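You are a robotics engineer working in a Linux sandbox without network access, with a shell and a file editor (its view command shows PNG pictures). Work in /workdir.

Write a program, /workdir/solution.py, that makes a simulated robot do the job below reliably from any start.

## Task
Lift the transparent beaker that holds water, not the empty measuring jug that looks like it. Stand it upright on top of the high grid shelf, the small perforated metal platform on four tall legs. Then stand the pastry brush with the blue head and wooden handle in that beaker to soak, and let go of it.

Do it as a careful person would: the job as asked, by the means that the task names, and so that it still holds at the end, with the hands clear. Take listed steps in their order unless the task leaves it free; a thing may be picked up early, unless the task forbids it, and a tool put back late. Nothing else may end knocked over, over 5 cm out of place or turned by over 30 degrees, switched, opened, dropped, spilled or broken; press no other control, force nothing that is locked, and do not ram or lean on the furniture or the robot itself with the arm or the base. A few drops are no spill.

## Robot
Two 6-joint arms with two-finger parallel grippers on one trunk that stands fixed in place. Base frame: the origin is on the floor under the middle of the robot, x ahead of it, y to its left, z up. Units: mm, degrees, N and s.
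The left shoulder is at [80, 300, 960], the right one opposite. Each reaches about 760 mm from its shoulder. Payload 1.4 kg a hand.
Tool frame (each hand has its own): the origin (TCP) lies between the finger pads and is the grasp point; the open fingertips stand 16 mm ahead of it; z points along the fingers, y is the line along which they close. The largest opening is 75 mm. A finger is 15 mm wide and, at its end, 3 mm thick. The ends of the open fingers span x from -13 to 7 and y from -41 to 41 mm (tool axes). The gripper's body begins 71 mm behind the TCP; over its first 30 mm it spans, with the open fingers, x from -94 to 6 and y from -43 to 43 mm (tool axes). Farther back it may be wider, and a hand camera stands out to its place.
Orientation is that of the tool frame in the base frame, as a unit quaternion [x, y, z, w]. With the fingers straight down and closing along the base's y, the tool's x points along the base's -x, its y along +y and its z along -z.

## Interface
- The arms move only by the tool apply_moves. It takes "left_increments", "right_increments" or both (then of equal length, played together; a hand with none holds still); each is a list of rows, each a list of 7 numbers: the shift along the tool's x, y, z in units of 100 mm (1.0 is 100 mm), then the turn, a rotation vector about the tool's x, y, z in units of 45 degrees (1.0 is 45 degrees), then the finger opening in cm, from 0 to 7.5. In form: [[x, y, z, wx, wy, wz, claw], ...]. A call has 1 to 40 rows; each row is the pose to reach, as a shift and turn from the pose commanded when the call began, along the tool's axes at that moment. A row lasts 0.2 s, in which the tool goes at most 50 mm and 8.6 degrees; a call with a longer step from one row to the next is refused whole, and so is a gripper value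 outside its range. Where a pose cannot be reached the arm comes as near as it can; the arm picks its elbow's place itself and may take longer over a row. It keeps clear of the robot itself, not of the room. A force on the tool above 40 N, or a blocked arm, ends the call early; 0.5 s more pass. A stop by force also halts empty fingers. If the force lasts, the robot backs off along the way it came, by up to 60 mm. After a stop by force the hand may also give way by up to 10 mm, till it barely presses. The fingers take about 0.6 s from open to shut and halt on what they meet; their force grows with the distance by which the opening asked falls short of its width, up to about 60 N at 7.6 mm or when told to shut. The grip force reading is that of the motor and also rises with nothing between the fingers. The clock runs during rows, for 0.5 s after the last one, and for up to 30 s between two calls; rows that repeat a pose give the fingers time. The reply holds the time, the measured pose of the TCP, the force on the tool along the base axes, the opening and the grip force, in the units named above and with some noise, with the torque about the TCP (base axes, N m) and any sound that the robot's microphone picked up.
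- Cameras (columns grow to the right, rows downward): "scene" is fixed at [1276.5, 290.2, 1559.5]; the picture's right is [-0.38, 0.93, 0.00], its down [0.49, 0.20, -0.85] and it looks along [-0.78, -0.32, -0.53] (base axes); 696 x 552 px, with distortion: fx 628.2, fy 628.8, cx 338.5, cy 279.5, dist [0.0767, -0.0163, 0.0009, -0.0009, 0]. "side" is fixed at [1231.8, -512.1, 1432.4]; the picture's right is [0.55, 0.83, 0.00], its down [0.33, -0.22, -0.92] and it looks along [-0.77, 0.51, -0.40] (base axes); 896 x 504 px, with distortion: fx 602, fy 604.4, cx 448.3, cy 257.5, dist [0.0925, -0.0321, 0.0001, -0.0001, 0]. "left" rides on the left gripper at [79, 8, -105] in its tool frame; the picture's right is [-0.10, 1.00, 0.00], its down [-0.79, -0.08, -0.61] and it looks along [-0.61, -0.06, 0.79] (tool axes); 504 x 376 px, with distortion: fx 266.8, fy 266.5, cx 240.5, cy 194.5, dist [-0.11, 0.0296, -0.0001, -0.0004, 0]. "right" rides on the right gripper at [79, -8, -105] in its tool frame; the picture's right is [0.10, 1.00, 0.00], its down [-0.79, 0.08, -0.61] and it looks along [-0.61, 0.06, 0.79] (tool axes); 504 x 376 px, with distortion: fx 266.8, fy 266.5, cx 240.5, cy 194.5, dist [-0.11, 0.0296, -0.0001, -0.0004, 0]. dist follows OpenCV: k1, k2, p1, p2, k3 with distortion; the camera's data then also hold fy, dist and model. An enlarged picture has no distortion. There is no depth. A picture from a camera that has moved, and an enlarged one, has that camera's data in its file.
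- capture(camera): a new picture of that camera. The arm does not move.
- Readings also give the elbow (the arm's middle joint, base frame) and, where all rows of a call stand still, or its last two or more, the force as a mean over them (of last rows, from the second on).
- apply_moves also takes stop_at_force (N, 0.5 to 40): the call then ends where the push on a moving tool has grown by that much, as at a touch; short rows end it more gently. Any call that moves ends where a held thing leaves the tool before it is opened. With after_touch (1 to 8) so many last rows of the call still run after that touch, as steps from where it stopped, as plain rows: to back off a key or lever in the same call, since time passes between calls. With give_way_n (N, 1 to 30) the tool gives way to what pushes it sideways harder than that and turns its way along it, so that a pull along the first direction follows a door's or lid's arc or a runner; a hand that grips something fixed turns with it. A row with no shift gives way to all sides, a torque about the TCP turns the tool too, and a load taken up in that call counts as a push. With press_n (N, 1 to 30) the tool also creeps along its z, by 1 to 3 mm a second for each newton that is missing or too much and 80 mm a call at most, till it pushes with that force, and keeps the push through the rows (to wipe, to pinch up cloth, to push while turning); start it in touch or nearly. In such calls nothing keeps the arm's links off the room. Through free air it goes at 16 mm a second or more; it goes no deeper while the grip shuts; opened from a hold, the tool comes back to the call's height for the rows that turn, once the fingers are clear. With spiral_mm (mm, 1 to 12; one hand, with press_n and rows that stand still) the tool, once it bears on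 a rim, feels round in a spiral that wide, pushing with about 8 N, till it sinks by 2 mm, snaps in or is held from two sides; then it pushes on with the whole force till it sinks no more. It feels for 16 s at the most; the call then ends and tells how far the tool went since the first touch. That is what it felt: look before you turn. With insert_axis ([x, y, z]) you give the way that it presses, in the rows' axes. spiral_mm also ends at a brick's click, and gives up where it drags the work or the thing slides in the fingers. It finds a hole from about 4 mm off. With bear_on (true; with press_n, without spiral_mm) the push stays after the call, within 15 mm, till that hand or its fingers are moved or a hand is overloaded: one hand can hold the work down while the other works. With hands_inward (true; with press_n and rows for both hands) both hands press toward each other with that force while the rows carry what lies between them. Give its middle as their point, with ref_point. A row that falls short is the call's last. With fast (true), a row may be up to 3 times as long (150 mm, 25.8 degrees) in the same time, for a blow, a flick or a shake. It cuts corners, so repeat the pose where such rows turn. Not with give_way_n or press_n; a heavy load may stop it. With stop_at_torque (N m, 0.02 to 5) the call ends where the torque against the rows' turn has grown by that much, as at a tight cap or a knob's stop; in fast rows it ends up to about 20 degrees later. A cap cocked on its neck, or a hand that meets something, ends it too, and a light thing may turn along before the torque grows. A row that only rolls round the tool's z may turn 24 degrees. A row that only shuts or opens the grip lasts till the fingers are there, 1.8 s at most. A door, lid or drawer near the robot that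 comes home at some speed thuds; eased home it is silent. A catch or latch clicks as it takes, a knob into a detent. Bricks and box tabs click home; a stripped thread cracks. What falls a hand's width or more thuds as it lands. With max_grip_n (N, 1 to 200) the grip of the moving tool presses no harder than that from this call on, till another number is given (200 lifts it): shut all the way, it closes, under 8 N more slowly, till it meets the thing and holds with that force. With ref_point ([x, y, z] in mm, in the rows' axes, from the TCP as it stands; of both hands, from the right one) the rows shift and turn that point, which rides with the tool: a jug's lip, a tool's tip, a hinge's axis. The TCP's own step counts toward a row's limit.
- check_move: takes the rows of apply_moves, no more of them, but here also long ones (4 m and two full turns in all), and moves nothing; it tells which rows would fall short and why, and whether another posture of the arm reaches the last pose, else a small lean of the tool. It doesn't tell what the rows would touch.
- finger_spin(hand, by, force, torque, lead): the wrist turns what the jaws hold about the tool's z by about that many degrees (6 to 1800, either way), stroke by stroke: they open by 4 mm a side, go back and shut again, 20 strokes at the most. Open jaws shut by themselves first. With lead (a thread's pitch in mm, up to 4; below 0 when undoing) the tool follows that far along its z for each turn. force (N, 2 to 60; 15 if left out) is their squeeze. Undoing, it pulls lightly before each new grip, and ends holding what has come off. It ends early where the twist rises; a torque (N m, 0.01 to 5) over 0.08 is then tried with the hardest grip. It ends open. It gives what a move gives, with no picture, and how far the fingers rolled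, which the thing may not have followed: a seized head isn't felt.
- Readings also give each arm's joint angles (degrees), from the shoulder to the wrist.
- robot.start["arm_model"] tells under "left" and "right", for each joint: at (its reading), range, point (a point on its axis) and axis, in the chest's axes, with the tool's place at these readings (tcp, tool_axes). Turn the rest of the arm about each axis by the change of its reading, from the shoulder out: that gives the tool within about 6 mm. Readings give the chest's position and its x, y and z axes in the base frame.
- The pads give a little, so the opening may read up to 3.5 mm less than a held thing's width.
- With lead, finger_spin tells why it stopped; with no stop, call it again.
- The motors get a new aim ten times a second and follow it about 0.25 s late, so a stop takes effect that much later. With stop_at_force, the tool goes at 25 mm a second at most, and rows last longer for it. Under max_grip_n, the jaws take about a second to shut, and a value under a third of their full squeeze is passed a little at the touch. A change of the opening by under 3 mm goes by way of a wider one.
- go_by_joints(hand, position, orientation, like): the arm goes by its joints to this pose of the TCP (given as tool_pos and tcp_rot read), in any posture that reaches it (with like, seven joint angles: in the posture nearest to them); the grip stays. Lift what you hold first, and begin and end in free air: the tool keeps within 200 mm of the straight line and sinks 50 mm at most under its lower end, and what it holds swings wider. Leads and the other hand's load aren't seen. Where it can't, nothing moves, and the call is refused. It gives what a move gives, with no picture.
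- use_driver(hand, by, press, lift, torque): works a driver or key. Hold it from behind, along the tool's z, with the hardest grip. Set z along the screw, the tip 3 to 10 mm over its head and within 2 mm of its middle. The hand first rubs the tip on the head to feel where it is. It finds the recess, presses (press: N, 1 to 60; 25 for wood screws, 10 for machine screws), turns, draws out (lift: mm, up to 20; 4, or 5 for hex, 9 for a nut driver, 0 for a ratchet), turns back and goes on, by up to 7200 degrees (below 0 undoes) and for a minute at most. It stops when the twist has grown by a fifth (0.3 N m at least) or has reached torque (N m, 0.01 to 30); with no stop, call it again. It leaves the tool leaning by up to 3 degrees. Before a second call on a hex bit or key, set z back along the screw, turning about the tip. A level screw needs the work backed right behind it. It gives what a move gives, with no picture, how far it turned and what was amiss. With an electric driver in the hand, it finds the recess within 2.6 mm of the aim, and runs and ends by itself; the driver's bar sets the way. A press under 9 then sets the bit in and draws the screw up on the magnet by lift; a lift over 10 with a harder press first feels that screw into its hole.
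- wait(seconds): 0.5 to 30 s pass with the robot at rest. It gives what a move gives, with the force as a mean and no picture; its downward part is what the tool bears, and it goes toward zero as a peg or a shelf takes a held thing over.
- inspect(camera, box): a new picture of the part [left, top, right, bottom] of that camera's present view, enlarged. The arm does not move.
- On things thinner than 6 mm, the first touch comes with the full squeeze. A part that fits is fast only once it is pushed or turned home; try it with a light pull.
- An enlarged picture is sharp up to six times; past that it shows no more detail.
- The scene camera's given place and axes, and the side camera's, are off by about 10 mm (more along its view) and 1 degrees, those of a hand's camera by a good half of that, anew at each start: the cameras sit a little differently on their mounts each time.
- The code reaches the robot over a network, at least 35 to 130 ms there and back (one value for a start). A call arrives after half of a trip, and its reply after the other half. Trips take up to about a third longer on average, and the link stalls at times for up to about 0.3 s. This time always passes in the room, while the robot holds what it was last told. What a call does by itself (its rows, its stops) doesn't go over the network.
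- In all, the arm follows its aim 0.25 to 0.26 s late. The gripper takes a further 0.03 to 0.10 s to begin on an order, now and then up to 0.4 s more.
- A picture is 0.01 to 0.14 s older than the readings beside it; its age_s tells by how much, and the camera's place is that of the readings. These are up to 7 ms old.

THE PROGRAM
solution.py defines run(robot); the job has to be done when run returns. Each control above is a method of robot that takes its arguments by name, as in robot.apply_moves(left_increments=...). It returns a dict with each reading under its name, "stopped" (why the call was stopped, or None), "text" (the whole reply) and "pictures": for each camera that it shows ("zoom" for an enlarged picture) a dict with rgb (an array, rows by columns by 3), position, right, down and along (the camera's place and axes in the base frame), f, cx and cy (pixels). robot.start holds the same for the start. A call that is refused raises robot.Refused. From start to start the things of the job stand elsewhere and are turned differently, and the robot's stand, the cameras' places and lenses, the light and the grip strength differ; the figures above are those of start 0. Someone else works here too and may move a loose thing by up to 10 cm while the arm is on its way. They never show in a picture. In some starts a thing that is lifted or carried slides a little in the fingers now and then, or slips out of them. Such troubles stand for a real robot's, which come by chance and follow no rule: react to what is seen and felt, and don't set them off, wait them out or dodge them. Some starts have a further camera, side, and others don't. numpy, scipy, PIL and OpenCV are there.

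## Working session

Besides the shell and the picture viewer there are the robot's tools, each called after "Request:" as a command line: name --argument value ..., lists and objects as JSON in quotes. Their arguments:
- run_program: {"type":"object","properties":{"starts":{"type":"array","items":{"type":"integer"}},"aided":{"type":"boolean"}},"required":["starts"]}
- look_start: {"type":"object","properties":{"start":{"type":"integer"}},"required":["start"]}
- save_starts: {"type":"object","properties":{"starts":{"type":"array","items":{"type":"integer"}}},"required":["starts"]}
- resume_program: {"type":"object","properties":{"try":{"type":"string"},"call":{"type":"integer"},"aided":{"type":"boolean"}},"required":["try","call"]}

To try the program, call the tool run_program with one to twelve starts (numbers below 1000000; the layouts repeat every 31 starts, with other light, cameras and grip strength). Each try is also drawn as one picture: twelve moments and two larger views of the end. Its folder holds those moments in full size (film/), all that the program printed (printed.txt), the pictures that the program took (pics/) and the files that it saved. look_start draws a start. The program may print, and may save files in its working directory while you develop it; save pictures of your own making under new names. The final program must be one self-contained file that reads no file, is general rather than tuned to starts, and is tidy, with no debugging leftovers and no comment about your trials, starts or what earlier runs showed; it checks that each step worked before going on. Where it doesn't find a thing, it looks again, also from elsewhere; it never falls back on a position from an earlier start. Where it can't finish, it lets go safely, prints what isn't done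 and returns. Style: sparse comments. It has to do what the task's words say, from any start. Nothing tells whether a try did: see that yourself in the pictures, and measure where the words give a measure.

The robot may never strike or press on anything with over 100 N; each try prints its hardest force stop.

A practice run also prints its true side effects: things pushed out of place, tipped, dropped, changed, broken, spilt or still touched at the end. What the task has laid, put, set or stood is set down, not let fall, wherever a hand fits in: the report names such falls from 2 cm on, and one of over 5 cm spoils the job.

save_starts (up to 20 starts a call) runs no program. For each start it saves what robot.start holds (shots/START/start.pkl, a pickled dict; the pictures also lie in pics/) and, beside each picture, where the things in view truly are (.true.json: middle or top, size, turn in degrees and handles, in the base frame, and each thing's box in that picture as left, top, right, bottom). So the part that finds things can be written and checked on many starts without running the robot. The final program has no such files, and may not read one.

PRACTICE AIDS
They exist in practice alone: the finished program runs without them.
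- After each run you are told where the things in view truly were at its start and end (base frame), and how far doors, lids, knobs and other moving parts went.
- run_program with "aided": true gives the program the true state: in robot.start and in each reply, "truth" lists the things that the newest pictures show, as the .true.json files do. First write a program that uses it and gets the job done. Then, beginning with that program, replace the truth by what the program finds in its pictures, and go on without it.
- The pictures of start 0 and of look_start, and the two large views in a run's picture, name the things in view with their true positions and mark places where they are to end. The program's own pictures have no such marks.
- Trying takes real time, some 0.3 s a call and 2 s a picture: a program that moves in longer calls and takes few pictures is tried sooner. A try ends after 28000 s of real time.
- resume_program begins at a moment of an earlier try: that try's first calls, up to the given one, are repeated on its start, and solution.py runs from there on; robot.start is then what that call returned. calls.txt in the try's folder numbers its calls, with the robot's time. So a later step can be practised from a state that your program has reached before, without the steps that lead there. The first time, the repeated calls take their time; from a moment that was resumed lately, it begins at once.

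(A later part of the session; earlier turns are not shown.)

Request:
run_program --starts '[70,64,63,80,88,92,91,83]' --aided false

```text
start 70: the program ran to its end; ended at 2716 s after 1341 calls; force stops 0; side effects: none; picture: runs/044_start70/film.png
truly, at the start (base frame, mm): transparent beaker middle [733.0, -25.0, 928.0], turned 173.0 degrees; high grid shelf top [631.0, -202.0, 1041.0], turned 0.0 degrees; pastry brush middle [592.0, 96.0, 866.0], turned -86.0 degrees; beaker top [720.0, -23.0, 877.0], turned 173.0 degrees; measuring cup middle [757.0, 346.0, 877.0], turned 0.0 degrees; measuring cup middle [821.0, 158.0, 875.0], turned 63.0 degrees; measuring cup middle [828.0, 163.0, 882.0], turned 63.0 degrees
truly, at the end (base frame, mm): transparent beaker middle [636.0, -210.0, 1096.0], turned 144.0 degrees; high grid shelf top [631.0, -202.0, 1041.0], turned 0.0 degrees; pastry brush middle [588.0, -210.0, 1136.0], turned 13.0 degrees; beaker top [626.0, -202.0, 1045.0], turned 144.0 degrees; measuring cup middle [757.0, 346.0, 877.0], turned 0.0 degrees
truly, parts that move: wax paper box lid turns from 0 (shut) to 130 (open) degrees: 18.6 at the start, 18.6 to 18.6 on the way, 18.6 at the end
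31.2 875.7] 144 views 72 
plan right 24.0 [ 46.9 -26.3 105.8] pitch 20 4.7 4.7 [ 631.3 -201.5 1040.6] 135
    sight ev 0.56 handle 0.20/0.50 moved [0.4 3.1 2.3] tilt 0
    sight ev 0.69 handle 0.63/0.85 moved [0.8 2.3 1.5] tilt 0
    shut  open right 4.0
    shut  open right 5.3
   !! t=2027  was [27.9 54.6 48.  -1.3  0.3 -4.2] from [27.9 54.1 46.6 -3.7  0.1 -4.8] to [28.1 49.5 45.4  0.7 -0.2 -5. ] 17 read [28.  51.5 47.7  5.1  0.2 -3.5] F [-1.0, -0.8, -1.0] other [ 1.9 -1.5 75.9 72.9 -3.   3.1]
    sight ev 0.58 handle 0.37/0.75 moved [ 0.8  4.  -5.8] tilt 4
    hover  open right 3.6
    borne  open right 4.0
the right arm was stopped: stopped in row 17 (right hand): the arm was blocked; the commanded pose is now the measured one
   !! stray right read [24.4 30.3 70.8  8.1  8.7 49.4] want [24.3 31.3 69.6 12.4  8.8 50. ]
the right arm is off its way
    found seen [735.2 -23.7 876.6] 156 views 77 
plan right 24.0 [ 44.4 -30.3 105.8] pitch 20 4.8 4.1 [ 631.4 -201.5 1040.6] 140
    sight ev 0.76 handle 0.45/0.60 moved [0.9 0.9 2.4] tilt 0
    sight ev 0.78 handle 0.50/0.80 moved [ 0.7  1.  -1.3] tilt 0
    shut  open right 6.9
    raised  open right 4.2
    sight ev 0.75 handle 0.58/0.75 moved [-1.3  6.5 -6.2] tilt 4
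    sight ev 0.88 handle 0.66/0.75 moved [ 2.6 -1.2  1.2] tilt 4
    hover  open right 4.2
    borne  open right 4.1
    found seen [ 623.7 -200.5 1044.3] 143 views 83 
    foundb [591.5  95.8 862.8] 94 views 86  
pick left place 122.0 pitch 48.0 lean -6.0 twist 0.0 score -1.7
    #86 left sightb [1.38] moved [-0.9  0.3  1.6] [-0. -0. -1.]  
    #87 left sightb [1.14] moved [ 0.2 -0.4  1.1] [0. 0. 1.]  
    down [ 1.7  6.2 13.2 17.7] q [-10.  62.  39.  63. -42.  73.] trim [ 0.1  0.   0.1 -0.4  0.1 -0.4] 
    shut  open left 15.6
    #88 right sightb [1.62] moved [-4.4 -1.3 -3.9] [-2. -2.  0.]  
handover [180.9  -0.   -5.7] z [-0.3  0.   0.9] y [ 0. -1.  0.] at [ 608.8  105.5 1049.5] score -0.6
    #89 right sightb [0.86] moved [-1.1  2.1  2.1] [ 0.  0. -0.]  
    #90 right sightb [0.9] moved [ 0.1 -0.1  2.7] [ 0.  1. -0.]  
    taken  open left 15.6 open right 17.1
    #91 left sightb [1.44] moved [ 6.8  0.2 -3.1] [ 3. -0.  1.]  
    #92 left sightb [1.39, 1.32] moved [ 0.8 -0.8  0.5] [ 2. -0. -1.]  
    confirm [0.73, 1.0] [ 2.2 -0.4  0.3]
    dipped  open right 17.1
    #94 right final [1.13, 0.79] moved [ 4.5 -1.7 -9.7] [ 3.  4. -1.]  [ 9.9  2.5 12. ]
    confirm [0.55, 0.81] [-0.3 -1.9 -0.2]
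Done: the brush soaks in the beaker on the shelf.

start 64: the program ran to its end; ended at 1236 s after 665 calls; force stops 0; side effects: beaker tipped; spilled 150 ml or g; something was spilt; picture: runs/044_start64/film.png
truly, at the start (base frame, mm): transparent beaker middle [775.0, -71.0, 928.0], turned 91.0 degrees; high grid shelf top [631.0, -252.0, 1041.0], turned 0.0 degrees; pastry brush middle [620.0, 103.0, 866.0], turned -104.0 degrees; beaker top [775.0, -58.0, 877.0], turned 91.0 degrees; measuring cup middle [757.0, 296.0, 877.0], turned 0.0 degrees; wax paper box lid middle [772.0, 520.0, 919.0], turned to 18.6 degrees (shut 0.0, open 130.0); wax paper box middle [769.0, 532.0, 886.0], turned 18.0 degrees; wax paper roll middle [768.0, 534.0, 883.0], turned 18.0 degrees
truly, at the end (base frame, mm): transparent beaker middle [167.0, -319.0, 44.0], turned 0.0 degrees; high grid shelf top [631.0, -252.0, 1041.0], turned 0.0 degrees; pastry brush middle [620.0, 103.0, 866.0], turned -104.0 degrees; measuring cup middle [757.0, 296.0, 877.0], turned 0.0 degrees
truly, parts that move: wax paper box lid turns from 0 (shut) to 130 (open) degrees: 18.6 at the start, 18.6 to 18.6 on the way, 18.6 at the end
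4.0 [ 38.9  32.7 108.6] pitch 15 1.8 1.1 [714.1  -0.2 873.7] 77
    sight ev 0.59 handle 0.00/0.00 moved [ 1.2 -4.2  1.3] tilt 0
    sight ev 0.71 handle 0.00/0.00 moved [-2.4  4.3 -0.5] tilt 0
    shut  open right 5.3
   !! t=240  was [20.  68.5 26.8  8.9 11.9 -9.7] from [ 20.1  66.4  27.6   4.1  11.7 -10.8] to [ 20.1  63.7  28.6   5.1  11.6 -11.1] 9 read [ 20.   65.3  29.2   6.6  11.4 -10.7] F [-0.2, -0.1, 0.0] other [ 1.4 -8.4 81.4 66.1 -1.3 -1.9]
the right arm was stopped: stopped in row 9 (right hand): the held thing left the tool; the commanded pose is now the measured one
    found seen [767.2 -47.5 876.1] 90 views 13 
plan right 24.0 [ 37.9  35.6 108.6] pitch 15 2.6 1.9 [707.2 -62.5 872.1] 60
    sight ev 0.71 handle 0.00/0.00 moved [-2.4  0.9  3.9] tilt 0
    sight ev 0.59 handle 0.00/0.00 moved [-0.4 -0.4  0.2] tilt 0
    shut  open right 5.5
    raised  open right 5.3
    sight ev 0.72 handle 0.00/0.00 moved [-0.1 -0.6  1.1] tilt 1
    hover  open right 5.4
    borne  open right 5.4
    found seen [710.6 -62.  877.2] 62 views 18 
plan right 24.0 [ 22.1  49.  105.8] pitch 20 5.0 4.7 [710.6 -17.  873.2] 47
    sight ev 0.75 handle 0.00/0.00 moved [-2.3 -1.8  2.7] tilt 0
    sight ev 0.66 handle 0.00/0.00 moved [-0.1  2.7  0.6] tilt 0
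    shut  open right 5.5
    raised  open right 5.5
    sight ev 0.64 handle 0.00/0.00 moved [ 3.9  1.1 -0.3] tilt 1
    hover  open right 5.5
    borne  open right 5.5
    found seen [709.4 -14.5 878.7] 54 views 23 
plan right 34.0 [-86.5   0.   70. ] pitch 25 8.5 8.5 [ 629.4 -252.9 1042.3] 45
    sight ev 0.86 handle 1.00/1.00 moved [ 2.3 -0.   1.1] tilt 0
    sight ev 0.85 handle 1.00/1.00 moved [-1.2  0.7  0.9] tilt 0
    shut  open right 20.7
    raised  open right 18.2
    sight ev 0.36 handle 0.60/0.60 moved [5.1 3.  6.2] tilt 5
    hover  open right 18.1
    borne  open right 18.1
the beaker is not held well
    found seen [727.9 -36.  878.7] 39 views 28 
plan right 34.0 [-86.5   0.   70. ] pitch 25 8.9 8.9 [ 629.3 -252.8 1042.2] 30
    sight ev 0.60 handle 1.00/1.00 moved [1.1 0.3 0.9] tilt 0
    sight ev 0.71 handle 1.00/1.00 moved [2.3 0.1 0.8] tilt 0
    shut  open right 19.0
    raised  open right 19.0
    sight ev 0.44 handle 0.59/0.60 moved [ 5.1 -4.2  1.2] tilt 3
    sight ev 0.20 handle 0.39/0.55 moved [ 5.4 -5.1  8.9] tilt 8
    hover  open right 16.0
    borne  open right 16.0
Not done: standing the beaker on the shelf and standing the brush in the beaker, because the beaker of water was not found.

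start 63: the program ran to its end; ended at 1336 s after 635 calls; force stops 0; side effects: none; picture: runs/044_start63/film.png
truly, at the start (base frame, mm): transparent beaker middle [694.0, -86.0, 928.0], turned 173.0 degrees; high grid shelf top [581.0, -252.0, 1041.0], turned 0.0 degrees; pastry brush middle [518.0, 99.0, 866.0], turned -79.0 degrees; beaker top [681.0, -84.0, 877.0], turned 173.0 degrees; measuring cup middle [707.0, 296.0, 877.0], turned 0.0 degrees; wax paper box lid middle [722.0, 520.0, 919.0], turned to 18.6 degrees (shut 0.0, open 130.0); wax paper box middle [719.0, 532.0, 886.0], turned 18.0 degrees; wax paper roll middle [718.0, 534.0, 883.0], turned 18.0 degrees; measuring cup middle [771.0, 108.0, 875.0], turned 63.0 degrees; measuring cup middle [778.0, 113.0, 882.0], turned 63.0 degrees
truly, at the end (base frame, mm): transparent beaker middle [577.0, -262.0, 1096.0], turned 59.0 degrees; high grid shelf top [581.0, -252.0, 1041.0], turned 0.0 degrees; pastry brush middle [545.0, -252.0, 1136.0], turned -3.0 degrees; beaker top [584.0, -251.0, 1045.0], turned 59.0 degrees; measuring cup middle [707.0, 296.0, 877.0], turned 0.0 degrees
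truly, parts that move: wax paper box lid turns from 0 (shut) to 130 (open) degrees: 18.6 at the start, 18.6 to 18.6 on the way, 18.6 at the end
0.60 handle 0.00/0.00 moved [-1.3  0.4  2.8] tilt 0
    sight ev 0.59 handle 0.00/0.00 moved [0.7 0.4 0.6] tilt 0
    shut  open right 6.7
    raised  open right 6.6
    sight ev 0.52 handle 0.00/0.00 moved [ 2.3  6.9 -1.4] tilt 2
    sight ev 1.00 handle 0.00/0.00 moved [17.   0.3  3. ] tilt 8
    hover  open right 5.3
    borne  open right 5.2
    found seen [ 585.5 -252.8 1044.2] 60 views 29 
    foundb [515.7  99.3 865.5] 100 views 32  
pick left place 122.0 pitch 57.0 lean 0.0 twist 0.0 score 0.0
    #32 left sightb [1.4] moved [ 1.2 -0.2 -1.1] [-0.  0.  1.]  
    #33 left sightb [-0.61] moved [-0.9 -6.2  1.2] [-0. -0. -1.]  
the brush is no longer where it was seen
    foundb [546.2  43.3 868.6] 103 views 37  
pick left place 122.0 pitch 57.0 lean 0.0 twist 0.0 score 0.0
    #37 left sightb [1.28] moved [ 0.1 -2.5 -0.5] [ 0. -0. -2.]  
    #38 left sightb [1.32] moved [ 0.5 -1.8 -0.7] [-0. -0.  0.]  
    down [ 0.9  1.3 10.1 10.5] q [-20.  57.  46.  60. -28.  50.] trim [ 0.1 -0.1 -1.   0.7 -0.1  0.3] 
    shut  open left 16.0
   !! t=999  was [-20.1  56.   47.4  59.1 -28.4  50. ] from [-20.2  56.4  46.7  59.6 -28.3  50.2] to [-19.7  49.2  42.3  70.3 -27.5  48.7] 23 read [-20.1  52.1  46.2  64.2 -27.7  49. ] F [2.7, -0.9, 1.3] other [ 0.2 -4.4 78.9 70.4 -0.8  2.3]
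the left arm was stopped: stopped in row 13 (left hand): the held thing left the tool; the commanded pose is now the measured one
    foundb [544.7  48.2 864.7] 102 views 42  
pick left place 122.0 pitch 57.0 lean 0.0 twist 0.0 score 0.0
    #42 left sightb [1.4] moved [ 0.3  1.  -1. ] [-0. -0.  1.]  
    #43 left sightb [1.31] moved [ 0.3  0.3 -0.1] [ 0. -0. -0.]  
    down [0.2 0.3 9.8 9.8] q [-20.  52.  55.  55. -29.  48.] trim [0. 0. 0. 0. 0. 0.] 
    shut  open left 15.6
    #44 right sightb [1.74] moved [-5.3 -1.8 -3. ] [-3. -2.  1.]  
handover [182.4  -0.   -5.8] z [-0.6  0.   0.8] y [ 0. -1.  0.] at [ 560.8   20.2 1030. ] score -0.6
    #45 right sightb [0.95] moved [0.6 1.2 1.8] [-0.  1.  0.]  
    #46 right sightb [0.91] moved [1.5 1.1 4.9] [ 0.  2. -0.]  
    taken  open left 15.6 open right 17.2
    #47 left sightb [1.68] moved [  3.4   1.8 -10.3] [ 3. -6. -0.]  
    #48 left sightb [1.65, 1.63] moved [ 0.6 -3.3  0.7] [1. 0. 1.]  
    confirm [0.83, 1.26] [-2.   1.7  0.7]
    dipped  open right 16.8
    #50 right final [0.92, 0.89] moved [ 0.2  2.3 -7.4] [-13.   3.  -2.]  [11.  -6.8  7.4]
    confirm [0.37, 0.97] [-0.1 -2.2 -0.5]
Done: the brush soaks in the beaker on the shelf.

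start 80: the program ran to its end; ended at 1041 s after 512 calls; force stops 0; side effects: none; picture: runs/044_start80/film.png
truly, at the start (base frame, mm): transparent beaker middle [768.0, -27.0, 928.0], turned 106.0 degrees; high grid shelf top [631.0, -202.0, 1041.0], turned 0.0 degrees; pastry brush middle [598.0, 31.0, 866.0], turned 96.0 degrees; beaker top [764.0, -14.0, 877.0], turned 106.0 degrees; measuring cup middle [757.0, 346.0, 877.0], turned 0.0 degrees; measuring cup middle [821.0, 158.0, 875.0], turned 63.0 degrees; measuring cup middle [828.0, 163.0, 882.0], turned 63.0 degrees
truly, at the end (base frame, mm): transparent beaker middle [618.0, -210.0, 1096.0], turned 26.0 degrees; high grid shelf top [631.0, -202.0, 1041.0], turned 0.0 degrees; pastry brush middle [590.0, -205.0, 1144.0], turned 1.0 degrees; beaker top [630.0, -204.0, 1045.0], turned 26.0 degrees; measuring cup middle [757.0, 346.0, 877.0], turned 0.0 degrees
 0. 0.] 6
    found seen [761.9 -15.7 876.5] 108 views 8 
plan left 24.0 [-24.2  44.7 112.7] pitch 7 -1.7 -2.2 [713.9  14.3 872.5] 63
    sight ev 0.72 handle 0.13/0.50 moved [-0.1 -0.2  1.7] tilt 0
    sight ev 0.74 handle 0.19/0.79 moved [ 1.3 -0.4 -2.1] tilt 0
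    shut  open left 3.5
    shut  open left 4.7
    raised  open left 2.5
    sight ev 0.70 handle 0.53/0.85 moved [  0.7 -11.8  -5.5] tilt 8
    hover  open left 2.5
    borne  open left 2.5
    found seen [713.9  13.4 875.8] 69 views 13 
plan left 24.0 [ 43.6  31.4 105.8] pitch 20 4.5 4.3 [713.9  43.4 871.8] 39
    sight ev 0.72 handle 0.00/0.00 moved [-2.7 -1.1  2. ] tilt 0
    sight ev 0.60 handle 0.00/0.00 moved [1.4 1.1 0.1] tilt 0
    shut  open left 6.3
    raised  open left 5.9
    sight ev 0.45 handle 0.00/0.00 moved [5.4 1.8 1.1] tilt 2
    hover  open left 5.8
    borne  open left 5.8
    found seen [717.5  42.2 876.1] 44 views 18 
plan right 34.0 [-86.5   0.   70. ] pitch 25 8.9 8.9 [ 631.3 -202.7 1040.4] 35
    sight ev 0.65 handle 1.00/1.00 moved [-0.4  2.2  1.9] tilt 0
    sight ev 0.69 handle 1.00/1.00 moved [ 1.1 -2.7  0.4] tilt 0
    shut  open right 18.5
    raised  open right 17.5
    sight ev 0.61 handle 0.59/0.60 moved [ 9.7 -7.3  2.2] tilt 1
    sight ev 0.58 handle 0.59/0.60 moved [-0.1  0.1 -1.6] tilt 2
    hover  open right 17.9
    borne  open right 17.9
    found seen [ 629.5 -205.8 1044. ] 26 views 24 
    foundb [598.   29.8 864.3] -83 views 27  
pick left place 122.0 pitch 42.0 lean 6.0 twist 0.0 score -2.4
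    #27 left sightb [0.72] moved [-0.4  1.2  0.3] [ 0. -0. -1.]  
    #28 left sightb [1.33] moved [1.9 2.1 2.6] [0. 0. 0.]  
    down [ 1.9  5.8 14.3 18.2] q [-20.  58.  48.  40. -42.  53.] trim [ 0.1 -0.1  0.4 -0.3 -0.1 -0.2] 
    shut  open left 15.7
    #29 right sightb [1.78] moved [-2.1 -0.2 -4.1] [-1.  0.  1.]  
handover [165.4  -5.2   0. ] z [-0.1  1.  -0. ] y [0. 0. 1.] at [ 594.6   60.1 1109.3] score -0.8
    #30 right sightb [0.98] moved [0.4 0.6 3. ] [-0. -0. -0.]  
    #31 right sightb [0.93] moved [ 0.6 -0.2 -1.7] [ 0. -0.  0.]  
    taken  open left 15.7 open right 8.5
    #32 left sightb [1.39] moved [ 2.2 -0.8 -0.8] [ 3. -0. -1.]  
    #33 left sightb [1.37, 1.56] moved [-0.8  1.1 -4.2] [-5. -0.  0.]  
    confirm [1.34, 1.34] [ 0.9 -3.5 -0.7]
    dipped  open right 8.5
    #35 right final [1.05, 1.04] moved [-3.1 -5.8  5.6] [10.  0. -4.]  [14.5  6.4 11.3]
    confirm [1.19, 0.9] [ 0.3  4.3 -0.5]
Done: the brush soaks in the beaker on the shelf.

start 88: the program ran to its end; ended at 1389 s after 678 calls; force stops 0; side effects: none; picture: runs/044_start88/film.png
truly, at the start (base frame, mm): transparent beaker middle [724.0, -27.0, 928.0], turned -147.0 degrees; high grid shelf top [581.0, -202.0, 1041.0], turned 0.0 degrees; pastry brush middle [535.0, 12.0, 866.0], turned -72.0 degrees; beaker top [713.0, -34.0, 877.0], turned -147.0 degrees; measuring cup middle [707.0, 346.0, 877.0], turned 0.0 degrees; measuring cup middle [771.0, 158.0, 875.0], turned 63.0 degrees; measuring cup middle [778.0, 163.0, 882.0], turned 63.0 degrees; wax paper box lid middle [722.0, 570.0, 919.0], turned to 18.6 degrees (shut 0.0, open 130.0); wax paper box middle [719.0, 582.0, 886.0], turned 18.0 degrees; wax paper roll middle [718.0, 584.0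, 883.0], turned 18.0 degrees
truly, at the end (base frame, mm): transparent beaker middle [565.0, -204.0, 1096.0], turned 10.0 degrees; high grid shelf top [581.0, -202.0, 1041.0], turned 0.0 degrees; pastry brush middle [540.0, -190.0, 1137.0], turned -25.0 degrees; beaker top [579.0, -201.0, 1045.0], turned 10.0 degrees; measuring cup middle [707.0, 346.0, 877.0], turned 0.0 degrees
truly, parts that move: wax paper box lid turns from 0 (shut) to 130 (open) degrees: 18.6 at the start, 18.6 to 18.6 on the way, 18.6 at the end
ndle 0.60/0.60 moved [-0.4  1.5 -2.8] tilt 3
    hover  open right 17.9
    borne  open right 17.9
the beaker is not held well
    found seen [678.7  53.8 876.1] -21 views 20 
plan right 34.0 [-86.5   0.   70. ] pitch 25 9.1 9.1 [ 579.4 -203.1 1040.9] -10
    sight ev 0.59 handle 0.96/1.00 moved [-1.   1.1  2.2] tilt 0
    sight ev 0.75 handle 0.99/1.00 moved [ 0.8 -1.3  0.4] tilt 0
    shut  open right 19.7
    raised  open right 18.7
    sight ev 0.58 handle 0.60/0.60 moved [ 1.9  9.  -4. ] tilt 3
    sight ev 0.63 handle 0.60/0.60 moved [-3.5  1.1 -2.1] tilt 5
    hover  open right 18.6
    borne  open right 18.6
the beaker is not held well
    found seen [676.3  55.  876.5] -10 views 26 
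plan right 34.0 [-86.5   0.   70. ] pitch 25 9.6 9.6 [ 579.4 -203.  1041. ] 10
    sight ev 0.84 handle 1.00/1.00 moved [1.8 2.1 1.8] tilt 0
    sight ev 0.73 handle 1.00/1.00 moved [-1.2 -2.3  0.2] tilt 0
    shut  open right 17.9
    raised  open right 17.9
    sight ev 0.82 handle 0.60/0.60 moved [2.  0.1 0.8] tilt 1
    sight ev 0.73 handle 0.60/0.60 moved [ 1.8  0.7 -0.2] tilt 1
    hover  open right 17.9
    borne  open right 17.9
    found seen [ 576.5 -204.2 1044.3] 10 views 32 
    foundb [529.9   9.5 868.3] 109 views 35  
pick left place 122.0 pitch 57.0 lean 0.0 twist 0.0 score 0.0
    #35 left sightb [-0.78] moved [-0.7 -4.5  0.5] [0. 0. 0.]  
the brush is no longer where it was seen
    foundb [558.4  86.5 865.1] 110 views 39  
pick left place 122.0 pitch 57.0 lean 0.0 twist 0.0 score 0.0
    #39 left sightb [1.37] moved [-1.4  0.6  0.2] [-0.  0. -1.]  
    #40 left sightb [1.22] moved [0.2 0.  0. ] [ 0.  0. -0.]  
    down [-0.5 -0.1  8.7  9.1] q [-18.  48.  62.  48. -25.  51.] trim [-0.  -0.6  0.8 -0.6  0.2  0. ] 
    shut  open left 16.5
    #41 right sightb [1.8] moved [4.8 3.4 2.6] [-0.  0.  0.]  
handover [165.4  -0.   -5.2] z [-0.1  0.   1. ] y [ 0. -1.  0.] at [ 595.3  136.4 1078.9] score -0.5
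    #42 right sightb [1.04] moved [ 0.2 -4.5 -1.1] [-0. -0. -0.]  
    #43 right sightb [1.05] moved [ 1.6  1.5 -3.4] [-0.  0. -0.]  
    taken  open left 16.4 open right 17.1
    #44 left sightb [1.78] moved [-6.3  1.2 -1.3] [ 2. -1. -0.]  
    #45 left sightb [1.71, 1.2] moved [ 4.4 -8.3  4.2] [1. 1. 1.]  
    confirm [1.26, 1.31] [0.9 8.  1.2]
    dipped  open right 17.1
    #47 right final [0.9, 0.88] moved [ -0.2   5.8 -15.4] [127.   1.  -5.]  [  6.1 -15.9  13. ]
    confirm [1.16, 1.02] [-0.3 -4.3 -0.4]
Done: the brush soaks in the beaker on the shelf.

start 92: the program ran to its end; ended at 2066 s after 1028 calls; force stops 0; side effects: none; picture: runs/044_start92/film.png
truly, at the start (base frame, mm): transparent beaker middle [720.0, 10.0, 928.0], turned 177.0 degrees; high grid shelf top [581.0, -202.0, 1041.0], turned 0.0 degrees; pastry brush middle [520.0, 46.0, 866.0], turned 98.0 degrees; beaker top [707.0, 11.0, 877.0], turned 177.0 degrees; measuring cup middle [707.0, 346.0, 877.0], turned 0.0 degrees; measuring cup middle [771.0, 158.0, 875.0], turned 63.0 degrees; measuring cup middle [778.0, 163.0, 882.0], turned 63.0 degrees; wax paper box lid middle [722.0, 570.0, 919.0], turned to 18.6 degrees (shut 0.0, open 130.0); wax paper box middle [719.0, 582.0, 886.0], turned 18.0 degrees; wax paper roll middle [718.0, 584.0, 883.0], turned 18.0 degrees
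truly, at the end (base frame, mm): transparent beaker middle [575.0, -214.0, 1096.0], turned 59.0 degrees; high grid shelf top [581.0, -202.0, 1041.0], turned 0.0 degrees; pastry brush middle [551.0, -180.0, 1137.0], turned -16.0 degrees; beaker top [582.0, -203.0, 1045.0], turned 59.0 degrees; measuring cup middle [707.0, 346.0, 877.0], turned 0.0 degrees
truly, parts that move: wax paper box lid turns from 0 (shut) to 130 (open) degrees: 18.6 at the start, 18.6 to 18.6 on the way, 18.6 at the end; upright clamp screw turns from 0 (shut) to 3700 (open) degrees: 7.3 at the start, 7.3 to 7.3 on the way, 7.3 at the end; upright clamp handle slides from 0 (shut) to -43 (open) mm: 0 at the start, 0 to 0 on the way, 0 at the end; upright clamp pad slides from -58 (shut) to 42 (open) mm: 0.1 at the start, 0.1 to 0.1 on the way, 0.1 at the end
-0.72, -0.52, -0.68] moved [-14.1   7.7  38.9] [-42. -36. -25.]  [29.1 24.  13.2]
    #55 right final [-0.65, -0.6, -0.75, -0.75] moved [-16.1   5.6  43.4] [-64. -29. -30.]  [21.3 19.7  8. ]
    foundb [683.7   8.1 877.9] -24 views 59  
pick right place 75.0 pitch 42.0 lean 12.0 twist 30.0 score -12.3
    #59 right sightb [1.47] moved [1.2 0.5 0.6] [-0. -0. -0.]  
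    #60 right sightb [1.47] moved [ 0.3 -0.2 -0.1] [-0.  0. -1.]  
    down [13.7 26.1 26.2 38.7] q [ 30.  61.  44.  22. -10.  28.] trim [-0.1  0.2 -0.8  0.5  0.1  0.2] 
   !! t=1691  was [ 29.8  60.6  44.3  21.9 -10.5  27.7] from [ 29.7  62.7  43.4  22.2 -10.   27.9] to [ 29.7  62.7  43.4  22.2 -10.   27.9] 7 read [ 29.7  60.9  43.5  18.5 -10.1  28. ] F [2.0, 0.9, 0.0] other [ 1.8  0.9 74.9 75.9 -2.4  1.1]
the right arm was stopped: stopped in row 1 (right hand): the held thing left the tool; the commanded pose is now the measured one
   !! stray right read [ 37.3  11.6  54.5  37.5 -38.4 -22.9] want [ 37.2   8.3  59.1  33.6 -38.4 -22.7]
the right arm is off its way
   !! t=1742  was [ 37.2  11.4  54.6  37.4 -38.4 -23. ] from [ 37.3  11.6  54.5  37.5 -38.4 -22.9] to [ 49.9  38.4  48.9  62.1 -62.5 -20.3] 25 read [ 46.6  31.4  48.9  55.9 -56.  -20.6] F [2.2, 2.4, 1.1] other [ 1.7  1.4 74.5 75.9 -2.8  0.9]
the right arm was stopped: stopped in row 16 (right hand): the held thing left the tool; the commanded pose is now the measured one
    foundb [505.6  27.5 865.2] -89 views 66  
pick left place 122.0 pitch 57.0 lean 0.0 twist 15.0 score -0.3
    #66 left sightb [0.89] moved [0.3 3.2 0.2] [ 0. -0. -0.]  
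    #67 left sightb [1.3] moved [1.3 1.6 0.2] [0. 0. 0.]  
    down [-0.6 -0.1  9.   9.5] q [-26.  55.  51.  56. -26.  42.] trim [-0.1 -0.3  0.3 -0.3 -0.1  0.1] 
    shut  open left 15.3
    #68 right sightb [1.62] moved [-8.7  3.3 -1.8] [ 4.  2. -2.]  
handover [179.4  -5.2   0. ] z [-0.1  1.  -0. ] y [0. 0. 1.] at [ 600.4   62.6 1029.4] score -1.0
    #69 right sightb [0.71] moved [-1.3 -1.1  2.9] [0. 1. 0.]  
    #70 right sightb [0.79] moved [ 1.3  2.6 -1. ] [ 0.  0. -0.]  
    taken  open left 15.3 open right 8.2
    #71 left sightb [1.48] moved [  8.6 -16.1  -1.9] [-4. -2.  3.]  
    #72 left sightb [1.32, 1.24] moved [0.7 1.9 5.2] [ 7.  0. -1.]  
    confirm [1.28, 1.41] [ 1.6  4.  -1.4]
    dipped  open right 6.6
    #74 right final [0.8, 0.7] moved [-3.1 -4.1  6.5] [-30.   3.  -9.]  [22.3  4.1 13. ]
    confirm [1.2, 1.35] [ 2.  -3.1 -0.9]
Done: the brush soaks in the beaker on the shelf.

start 91: the program ran to its end; ended at 1168 s after 564 calls; force stops 0; side effects: none; picture: runs/044_start91/film.png
truly, at the start (base frame, mm): transparent beaker middle [692.0, -32.0, 928.0], turned 159.0 degrees; high grid shelf top [581.0, -202.0, 1041.0], turned 0.0 degrees; pastry brush middle [582.0, 187.0, 866.0], turned 76.0 degrees; beaker top [680.0, -27.0, 877.0], turned 159.0 degrees; measuring cup middle [707.0, 346.0, 877.0], turned 0.0 degrees; measuring cup middle [771.0, 158.0, 875.0], turned 63.0 degrees; measuring cup middle [778.0, 163.0, 882.0], turned 63.0 degrees; wax paper box lid middle [722.0, 570.0, 919.0], turned to 18.6 degrees (shut 0.0, open 130.0); wax paper box middle [719.0, 582.0, 886.0], turned 18.0 degrees; wax paper roll middle [718.0, 584.0, 883.0], turned 18.0 degrees
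truly, at the end (base frame, mm): transparent beaker middle [575.0, -211.0, 1096.0], turned 55.0 degrees; high grid shelf top [581.0, -202.0, 1041.0], turned 0.0 degrees; pastry brush middle [547.0, -177.0, 1139.0], turned -21.0 degrees; beaker top [583.0, -200.0, 1045.0], turned 55.0 degrees; measuring cup middle [707.0, 346.0, 877.0], turned 0.0 degrees
truly, parts that move: wax paper box lid turns from 0 (shut) to 130 (open) degrees: 18.6 at the start, 18.6 to 18.6 on the way, 18.6 at the end; upright clamp screw turns from 0 (shut) to 3700 (open) degrees: 7.3 at the start, 7.3 to 7.3 on the way, 7.3 at the end
 open left 5.5
    sight ev 1.00 handle 0.98/0.99 moved [ 2.2 -3.   1. ] tilt 0
    hover  open left 5.5
    borne  open left 5.5
    found seen [662.6  18.9 877.4] 56 views 19 
plan right 34.0 [-86.5   0.   70. ] pitch 25 8.3 8.3 [ 581.5 -202.3 1041.5] 55
    sight ev 1.13 handle 0.98/1.00 moved [ 1.9 -3.   2.6] tilt 0
    sight ev 1.08 handle 1.00/1.00 moved [ 1.1 -0.8 -0.8] tilt 0
    shut  open right 17.5
    raised  open right 17.5
    sight ev 0.67 handle 0.45/0.60 moved [ 3.4 -0.8  1.4] tilt 1
    sight ev 0.83 handle 0.59/0.60 moved [ 0.2  0.1 -1.2] tilt 3
    hover  open right 17.5
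    borne  open right 17.5
    found seen [ 582.9 -201.9 1045.2] 55 views 25 
    foundb [579.  185.6 867.3] -104 views 28  
pick left place 122.0 pitch 54.0 lean 0.0 twist 30.0 score -1.4
    #28 left sightb [1.04] moved [-0.6  1.9  0.3] [-0.  0. -1.]  
    #29 left sightb [1.24] moved [ 1.2 -0.9  0.2] [ 0. -0.  0.]  
    down [ 0.4  1.2 10.7 11.5] q [ -7.  56.  48.  61. -35.  66.] trim [ 0.  -1.   0.9 -1.  -0.1  0.1] 
    shut  open left 12.9
   !! t=791  was [ -7.4  54.6  48.5  61.4 -35.   65.5] from [ -7.5  55.8  48.7  60.7 -34.5  65.8] to [ -7.8  49.9  42.4  72.4 -34.3  65.3] 24 read [ -7.4  54.7  47.3  62.9 -35.   65.7] F [2.7, -0.4, 1.0] other [ 0.9 -4.6 79.5 70.2 -2.  -0.3]
the left arm was stopped: stopped in row 8 (left hand): the held thing left the tool; the commanded pose is now the measured one
    foundb [568.1 189.3 866.7] -93 views 33  
pick left place 122.0 pitch 51.0 lean 0.0 twist 15.0 score -0.7
    #33 left sightb [0.89] moved [1.1 2.1 0.6] [-0.  0. -0.]  
    #34 left sightb [1.28] moved [ 0.1  0.5 -0.4] [ 0. -0.  0.]  
    down [-0.1 -0.  11.  11.1] q [ -6.  55.  51.  62. -39.  71.] trim [ 0.1 -0.2  0.3 -0.2 -0.2  0.1] 
    shut  open left 15.7
    #35 right sightb [1.72] moved [0.4 1.8 0. ] [ 3.  2. -0.]  
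handover [165.4  -5.2   0. ] z [-0.1  1.  -0. ] y [0. 0. 1.] at [ 575.3  171.5 1062.8] score -0.6
    #36 right sightb [0.86] moved [0.3 2.5 3.2] [ 0.  1. -0.]  
    #37 right sightb [0.88] moved [-1.7  1.6 -0.1] [-0.  0.  0.]  
    taken  open left 15.7 open right 7.9
    #38 left sightb [1.53] moved [ 5.1 -6.2 -1.7] [-0. -2.  1.]  
    #39 left sightb [1.51, 1.22] moved [1.5 2.1 3. ] [ 2.  1. -1.]  
    confirm [0.83, 1.28] [2.4 2.4 0.6]
    dipped  open right 7.9
    #41 right final [0.88, 1.28] moved [-3.3 -8.5  9.7] [42.  0. -5.]  [10.   4.6  6.2]
    confirm [1.35, 1.04] [-0.5 -1.5 -2.7]
Done: the brush soaks in the beaker on the shelf.

start 83: the program ran to its end; ended at 929 s after 460 calls; force stops 0; side effects: none; picture: runs/044_start83/film.png
truly, at the start (base frame, mm): transparent beaker middle [668.0, -89.0, 928.0], turned -86.0 degrees; high grid shelf top [581.0, -252.0, 1041.0], turned 0.0 degrees; pastry brush middle [516.0, 57.0, 866.0], turned 88.0 degrees; beaker top [669.0, -102.0, 877.0], turned -86.0 degrees; measuring cup middle [707.0, 296.0, 877.0], turned 0.0 degrees; wax paper box lid middle [722.0, 520.0, 919.0], turned to 18.6 degrees (shut 0.0, open 130.0); wax paper box middle [719.0, 532.0, 886.0], turned 18.0 degrees; wax paper roll middle [718.0, 534.0, 883.0], turned 18.0 degrees; measuring cup middle [771.0, 108.0, 875.0], turned 63.0 degrees; measuring cup middle [778.0, 113.0, 882.0], turned 63.0 degrees
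truly, at the end (base frame, mm): transparent beaker middle [568.0, -252.0, 1096.0], turned 5.0 degrees; high grid shelf top [581.0, -252.0, 1041.0], turned 0.0 degrees; pastry brush middle [553.0, -283.0, 1139.0], turned 40.0 degrees; beaker top [581.0, -251.0, 1045.0], turned 5.0 degrees; measuring cup middle [707.0, 296.0, 877.0], turned 0.0 degrees
truly, parts that move: wax paper box lid turns from 0 (shut) to 130 (open) degrees: 18.6 at the start, 18.6 to 18.6 on the way, 18.6 at the end
off [0. 0. 0.] 6
    found seen [ 668.6 -100.1  876.8] -86 views 8 
plan left 34.0 [-86.5   0.   70. ] pitch 25 8.9 8.9 [ 680.6 -100.1  872.8] -26
    sight ev 0.63 handle 1.00/1.00 moved [-3.2 -2.1  0.4] tilt 0
    sight ev 0.65 handle 1.00/1.00 moved [2.5 0.  0.7] tilt 0
    shut  open left 19.4
    raised  open left 18.8
    sight ev 0.71 handle 0.60/0.60 moved [ 5.6 11.7 -1.4] tilt 2
    hover  open left 18.7
    borne  open left 18.3
    found seen [675.7 -99.4 877.3] -18 views 13 
plan right 34.0 [-86.5   0.   70. ] pitch 25 9.6 9.6 [ 580.6 -251.  1040.8] 5
    sight ev 0.81 handle 1.00/1.00 moved [ 1.2 -0.7  0.4] tilt 0
    sight ev 0.73 handle 1.00/1.00 moved [-0.9 -0.1 -0.2] tilt 0
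    shut  open right 17.9
    raised  open right 17.9
    sight ev 0.68 handle 0.60/0.60 moved [2.7 0.  0.6] tilt 1
    sight ev 0.76 handle 0.60/0.60 moved [-4.2 -1.5 -4.2] tilt 3
    hover  open right 17.5
    borne  open right 17.5
    found seen [ 579.4 -249.2 1043.3] 6 views 19 
    foundb [513.7  57.8 866.4] -92 views 22  
pick left place 122.0 pitch 57.0 lean 0.0 twist 0.0 score 0.0
    #22 left sightb [-0.37] moved [ 0.1  1.5 -0.1] [ 0. -0. -0.]  
the brush is no longer where it was seen
    foundb [539.1 -35.1 865.3] -91 views 26  
pick left place 122.0 pitch 48.0 lean 0.0 twist 15.0 score -0.9
    #26 left sightb [1.08] moved [-0.4 -0.9 -0.3] [-0.  0.  0.]  
    #27 left sightb [1.32] moved [1.2 0.9 1.1] [ 0. -0.  0.]  
    down [ 0.2  0.8 11.5 12.1] q [-33.  56.  49.  39. -25.  39.] trim [ 0.1 -0.2  0.  -0.5 -0.1 -0. ] 
    shut  open left 15.9
    #28 right sightb [1.6] moved [ 2.1 -4.1 -0.6] [-11.   1.   0.]  
handover [165.4  -5.2   0. ] z [-0.1  1.  -0. ] y [0. 0. 1.] at [ 544.9    6.  1050.8] score -0.5
    #29 right sightb [0.68] moved [0.9 0.5 0.7] [ 0. -1. -1.]  
    #30 right sightb [0.76] moved [-0.2 -2.6 -1.1] [0. 0. 0.]  
    taken  open left 15.8 open right 9.1
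    #31 left sightb [1.53] moved [-0.1  6.6  0.7] [ 1. -1. -1.]  
    #32 left sightb [1.5, 1.8] moved [ 0.   1.7 -2.8] [ 0. -0.  0.]  
    confirm [1.34, 1.39] [ 2.  -1.9  0.1]
    dipped  open right 8.2
    #34 right final [1.08, 0.88] moved [-1.7 -6.4 -8.3] [-42.   0.  -4.]  [10.5  0.8  8.6]
    confirm [1.31, 0.98] [-2.2  1.9  0.4]
Done: the brush soaks in the beaker on the shelf.
```

```bash
cd /workdir && cut -c1-200 runs/044_start64/printed.txt | tail -22; ls runs/044_start64/film runs/044_start64/pics | tr '\n' ' '
```

```text
    borne  open right 5.5
    found seen [709.4 -14.5 878.7] 54 views 23 
plan right 34.0 [-86.5   0.   70. ] pitch 25 8.5 8.5 [ 629.4 -252.9 1042.3] 45
    sight ev 0.86 handle 1.00/1.00 moved [ 2.3 -0.   1.1] tilt 0
    sight ev 0.85 handle 1.00/1.00 moved [-1.2  0.7  0.9] tilt 0
    shut  open right 20.7
    raised  open right 18.2
    sight ev 0.36 handle 0.60/0.60 moved [5.1 3.  6.2] tilt 5
    hover  open right 18.1
    borne  open right 18.1
the beaker is not held well
    found seen [727.9 -36.  878.7] 39 views 28 
plan right 34.0 [-86.5   0.   70. ] pitch 25 8.9 8.9 [ 629.3 -252.8 1042.2] 30
    sight ev 0.60 handle 1.00/1.00 moved [1.1 0.3 0.9] tilt 0
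    sight ev 0.71 handle 1.00/1.00 moved [2.3 0.1 0.8] tilt 0
    shut  open right 19.0
    raised  open right 19.0
    sight ev 0.44 handle 0.59/0.60 moved [ 5.1 -4.2  1.2] tilt 3
    sight ev 0.20 handle 0.39/0.55 moved [ 5.4 -5.1  8.9] tilt 8
    hover  open right 16.0
    borne  open right 16.0
Not done: standing the beaker on the shelf and standing the brush in the beaker, because the beaker of water was not found.
runs/044_start64/film: 00_0s.png 01_44s.png 02_85s.png 03_125s.png 04_187s.png 05_277s.png 06_439s.png 07_612s.png 08_798s.png 09_942s.png 10_1109s.png 11_1236s.png  runs/044_start64/pics: 000_left.json 000_left.png 000_right.json 000_right.png 000_scene.json 000_scene.png 000_side.json 000_side.png 011_right.json 011_right.png 025_right.json 025_right.png 033_right.json 033_right.png 052_left.json 052_left.png 071_left.json 071_left.png 078_left.json 078_left.png 092_right.json 092_right.png 107_left.json 107_left.png 120_right.json 120_right.png 131_right.json 131_right.png 151_right.json 151_right.png 165_left.json 165_left.png 178_right.json 178_right.png 195_right.json 195_right.png 214_right.json 214_right.png 239_right.json 239_right.png 258_right.json 258_right.png 271_left.json 271_left.png 287_right.json 287_right.png 301_right.json 301_right.png 335_right.json 335_right.png 353_right.json 353_right.png 370_left.json 370_left.png 381_right.json 381_right.png 392_right.json 392_right.png 410_right.json 410_right.png 435_right.json 435_right.png 450_left.json 450_left.png 466_right.json 466_right.png 478_right.json 478_right.png 498_right.json 498_right.png 517_right.json 517_right.png 550_right.json 550_right.png 558_left.json 558_left.png 564_left.json 564_left.png 573_right.json 573_right.png 583_left.json 583_left.png 591_right.json 591_right.png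 598_left.json 598_left.png 606_right.json 606_right.png 614_left.json 614_left.png 622_left.json 622_left.png 633_right.json 633_right.png 637_right.json 637_right.png 643_left.json 643_left.png 656_right.json 656_right.png 666_left.json 666_left.png 678_right.json 678_right.png 695_left.json 695_left.png 707_right.json 707_right.png 717_left.json 717_left.png 
```

View /workdir/runs/044_start64/film.png

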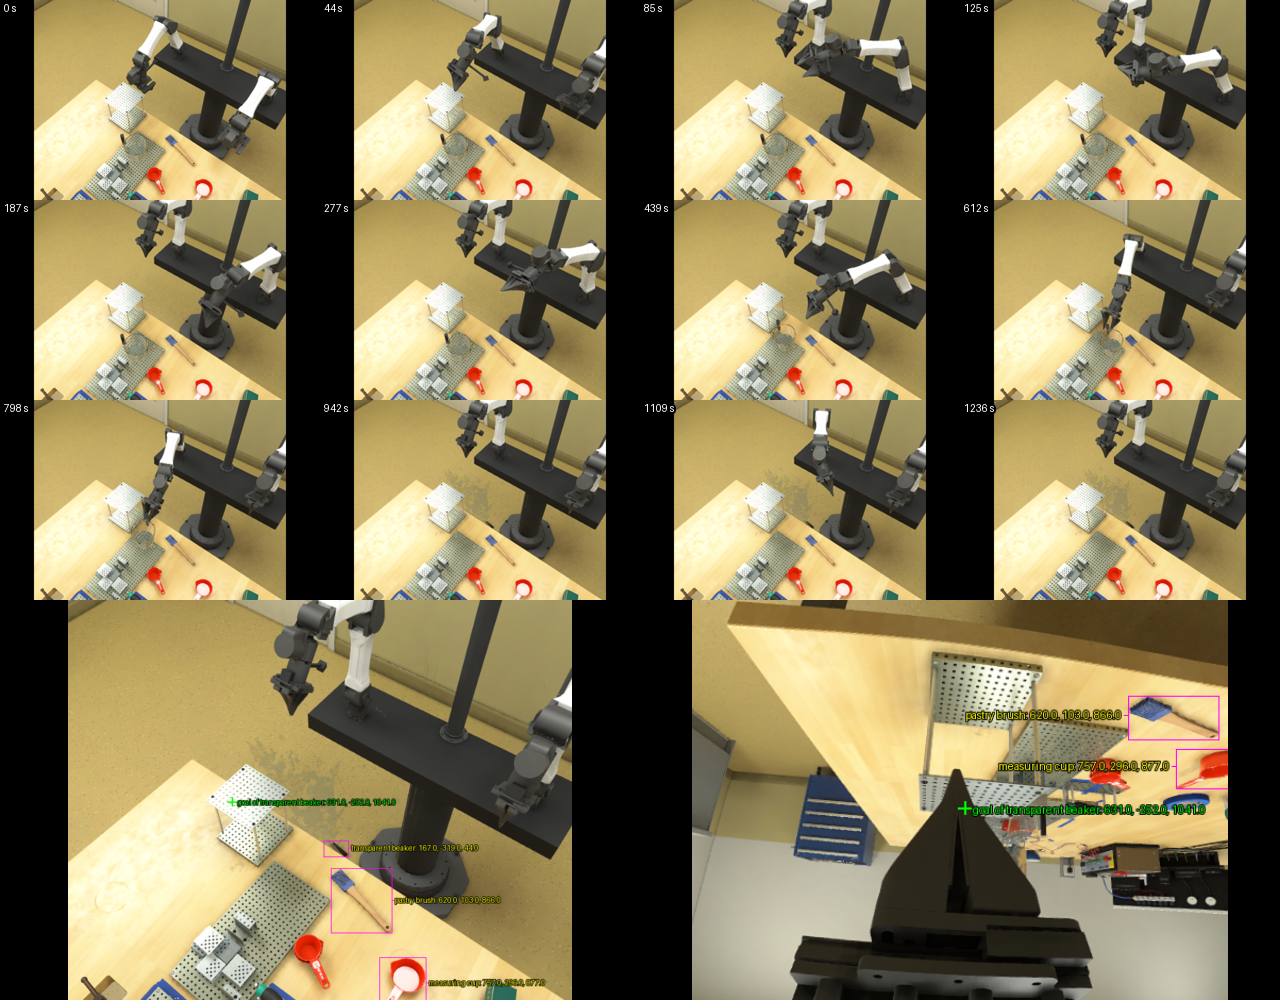

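```bash
cd /workdir && python - <<'E'
import cv2,numpy as np
ims=[cv2.imread(f'runs/044_start64/pics/{n}_right.png') for n in (381,392,410,498,517,550)]
for im,n in zip(ims,(381,392,410,498,517,550)): cv2.putText(im,str(n),(5,20),0,.7,(0,0,255),2)
cv2.imwrite('tmp/v.png',np.vstack([np.hstack(ims[:3]),np.hstack(ims[3:])]))
E
sed -n 515,562p runs/044_start64/calls.txt | tr '\n' ';' | cut -c1-1500
```

```text
515 941.8 s apply_moves;516 942.1 s check_move;517 946.8 s apply_moves;518 946.9 s check_move;519 950.0 s apply_moves;520 951.1 s wait;521 951.1 s capture;522 952.6 s check_move;523 955.4 s apply_moves;524 955.5 s check_move;525 960.8 s apply_moves;526 961.1 s check_move;527 968.3 s apply_moves;528 968.4 s check_move;529 970.3 s apply_moves;530 971.4 s wait;531 971.4 s capture;532 972.6 s check_move;533 974.8 s apply_moves;534 974.9 s check_move;535 981.4 s apply_moves;536 981.6 s check_move;537 985.4 s apply_moves;538 986.4 s wait;539 986.5 s capture;540 987.2 s check_move;541 991.0 s apply_moves;542 991.2 s check_move;543 996.8 s apply_moves;544 997.8 s wait;545 997.9 s capture;546 999.5 s check_move;547 1005.0 s apply_moves;548 1005.3 s check_move;549 1011.2 s apply_moves;550 1011.3 s check_move;551 1013.6 s apply_moves;552 1014.7 s wait;553 1014.7 s capture;554 1015.6 s check_move;555 1019.0 s apply_moves;556 1019.0 s check_move;557 1024.0 s apply_moves;558 1024.2 s check_move;559 1028.8 s apply_moves;560 1029.8 s wait;561 1029.9 s capture;562 1031.4 s check_move;
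```

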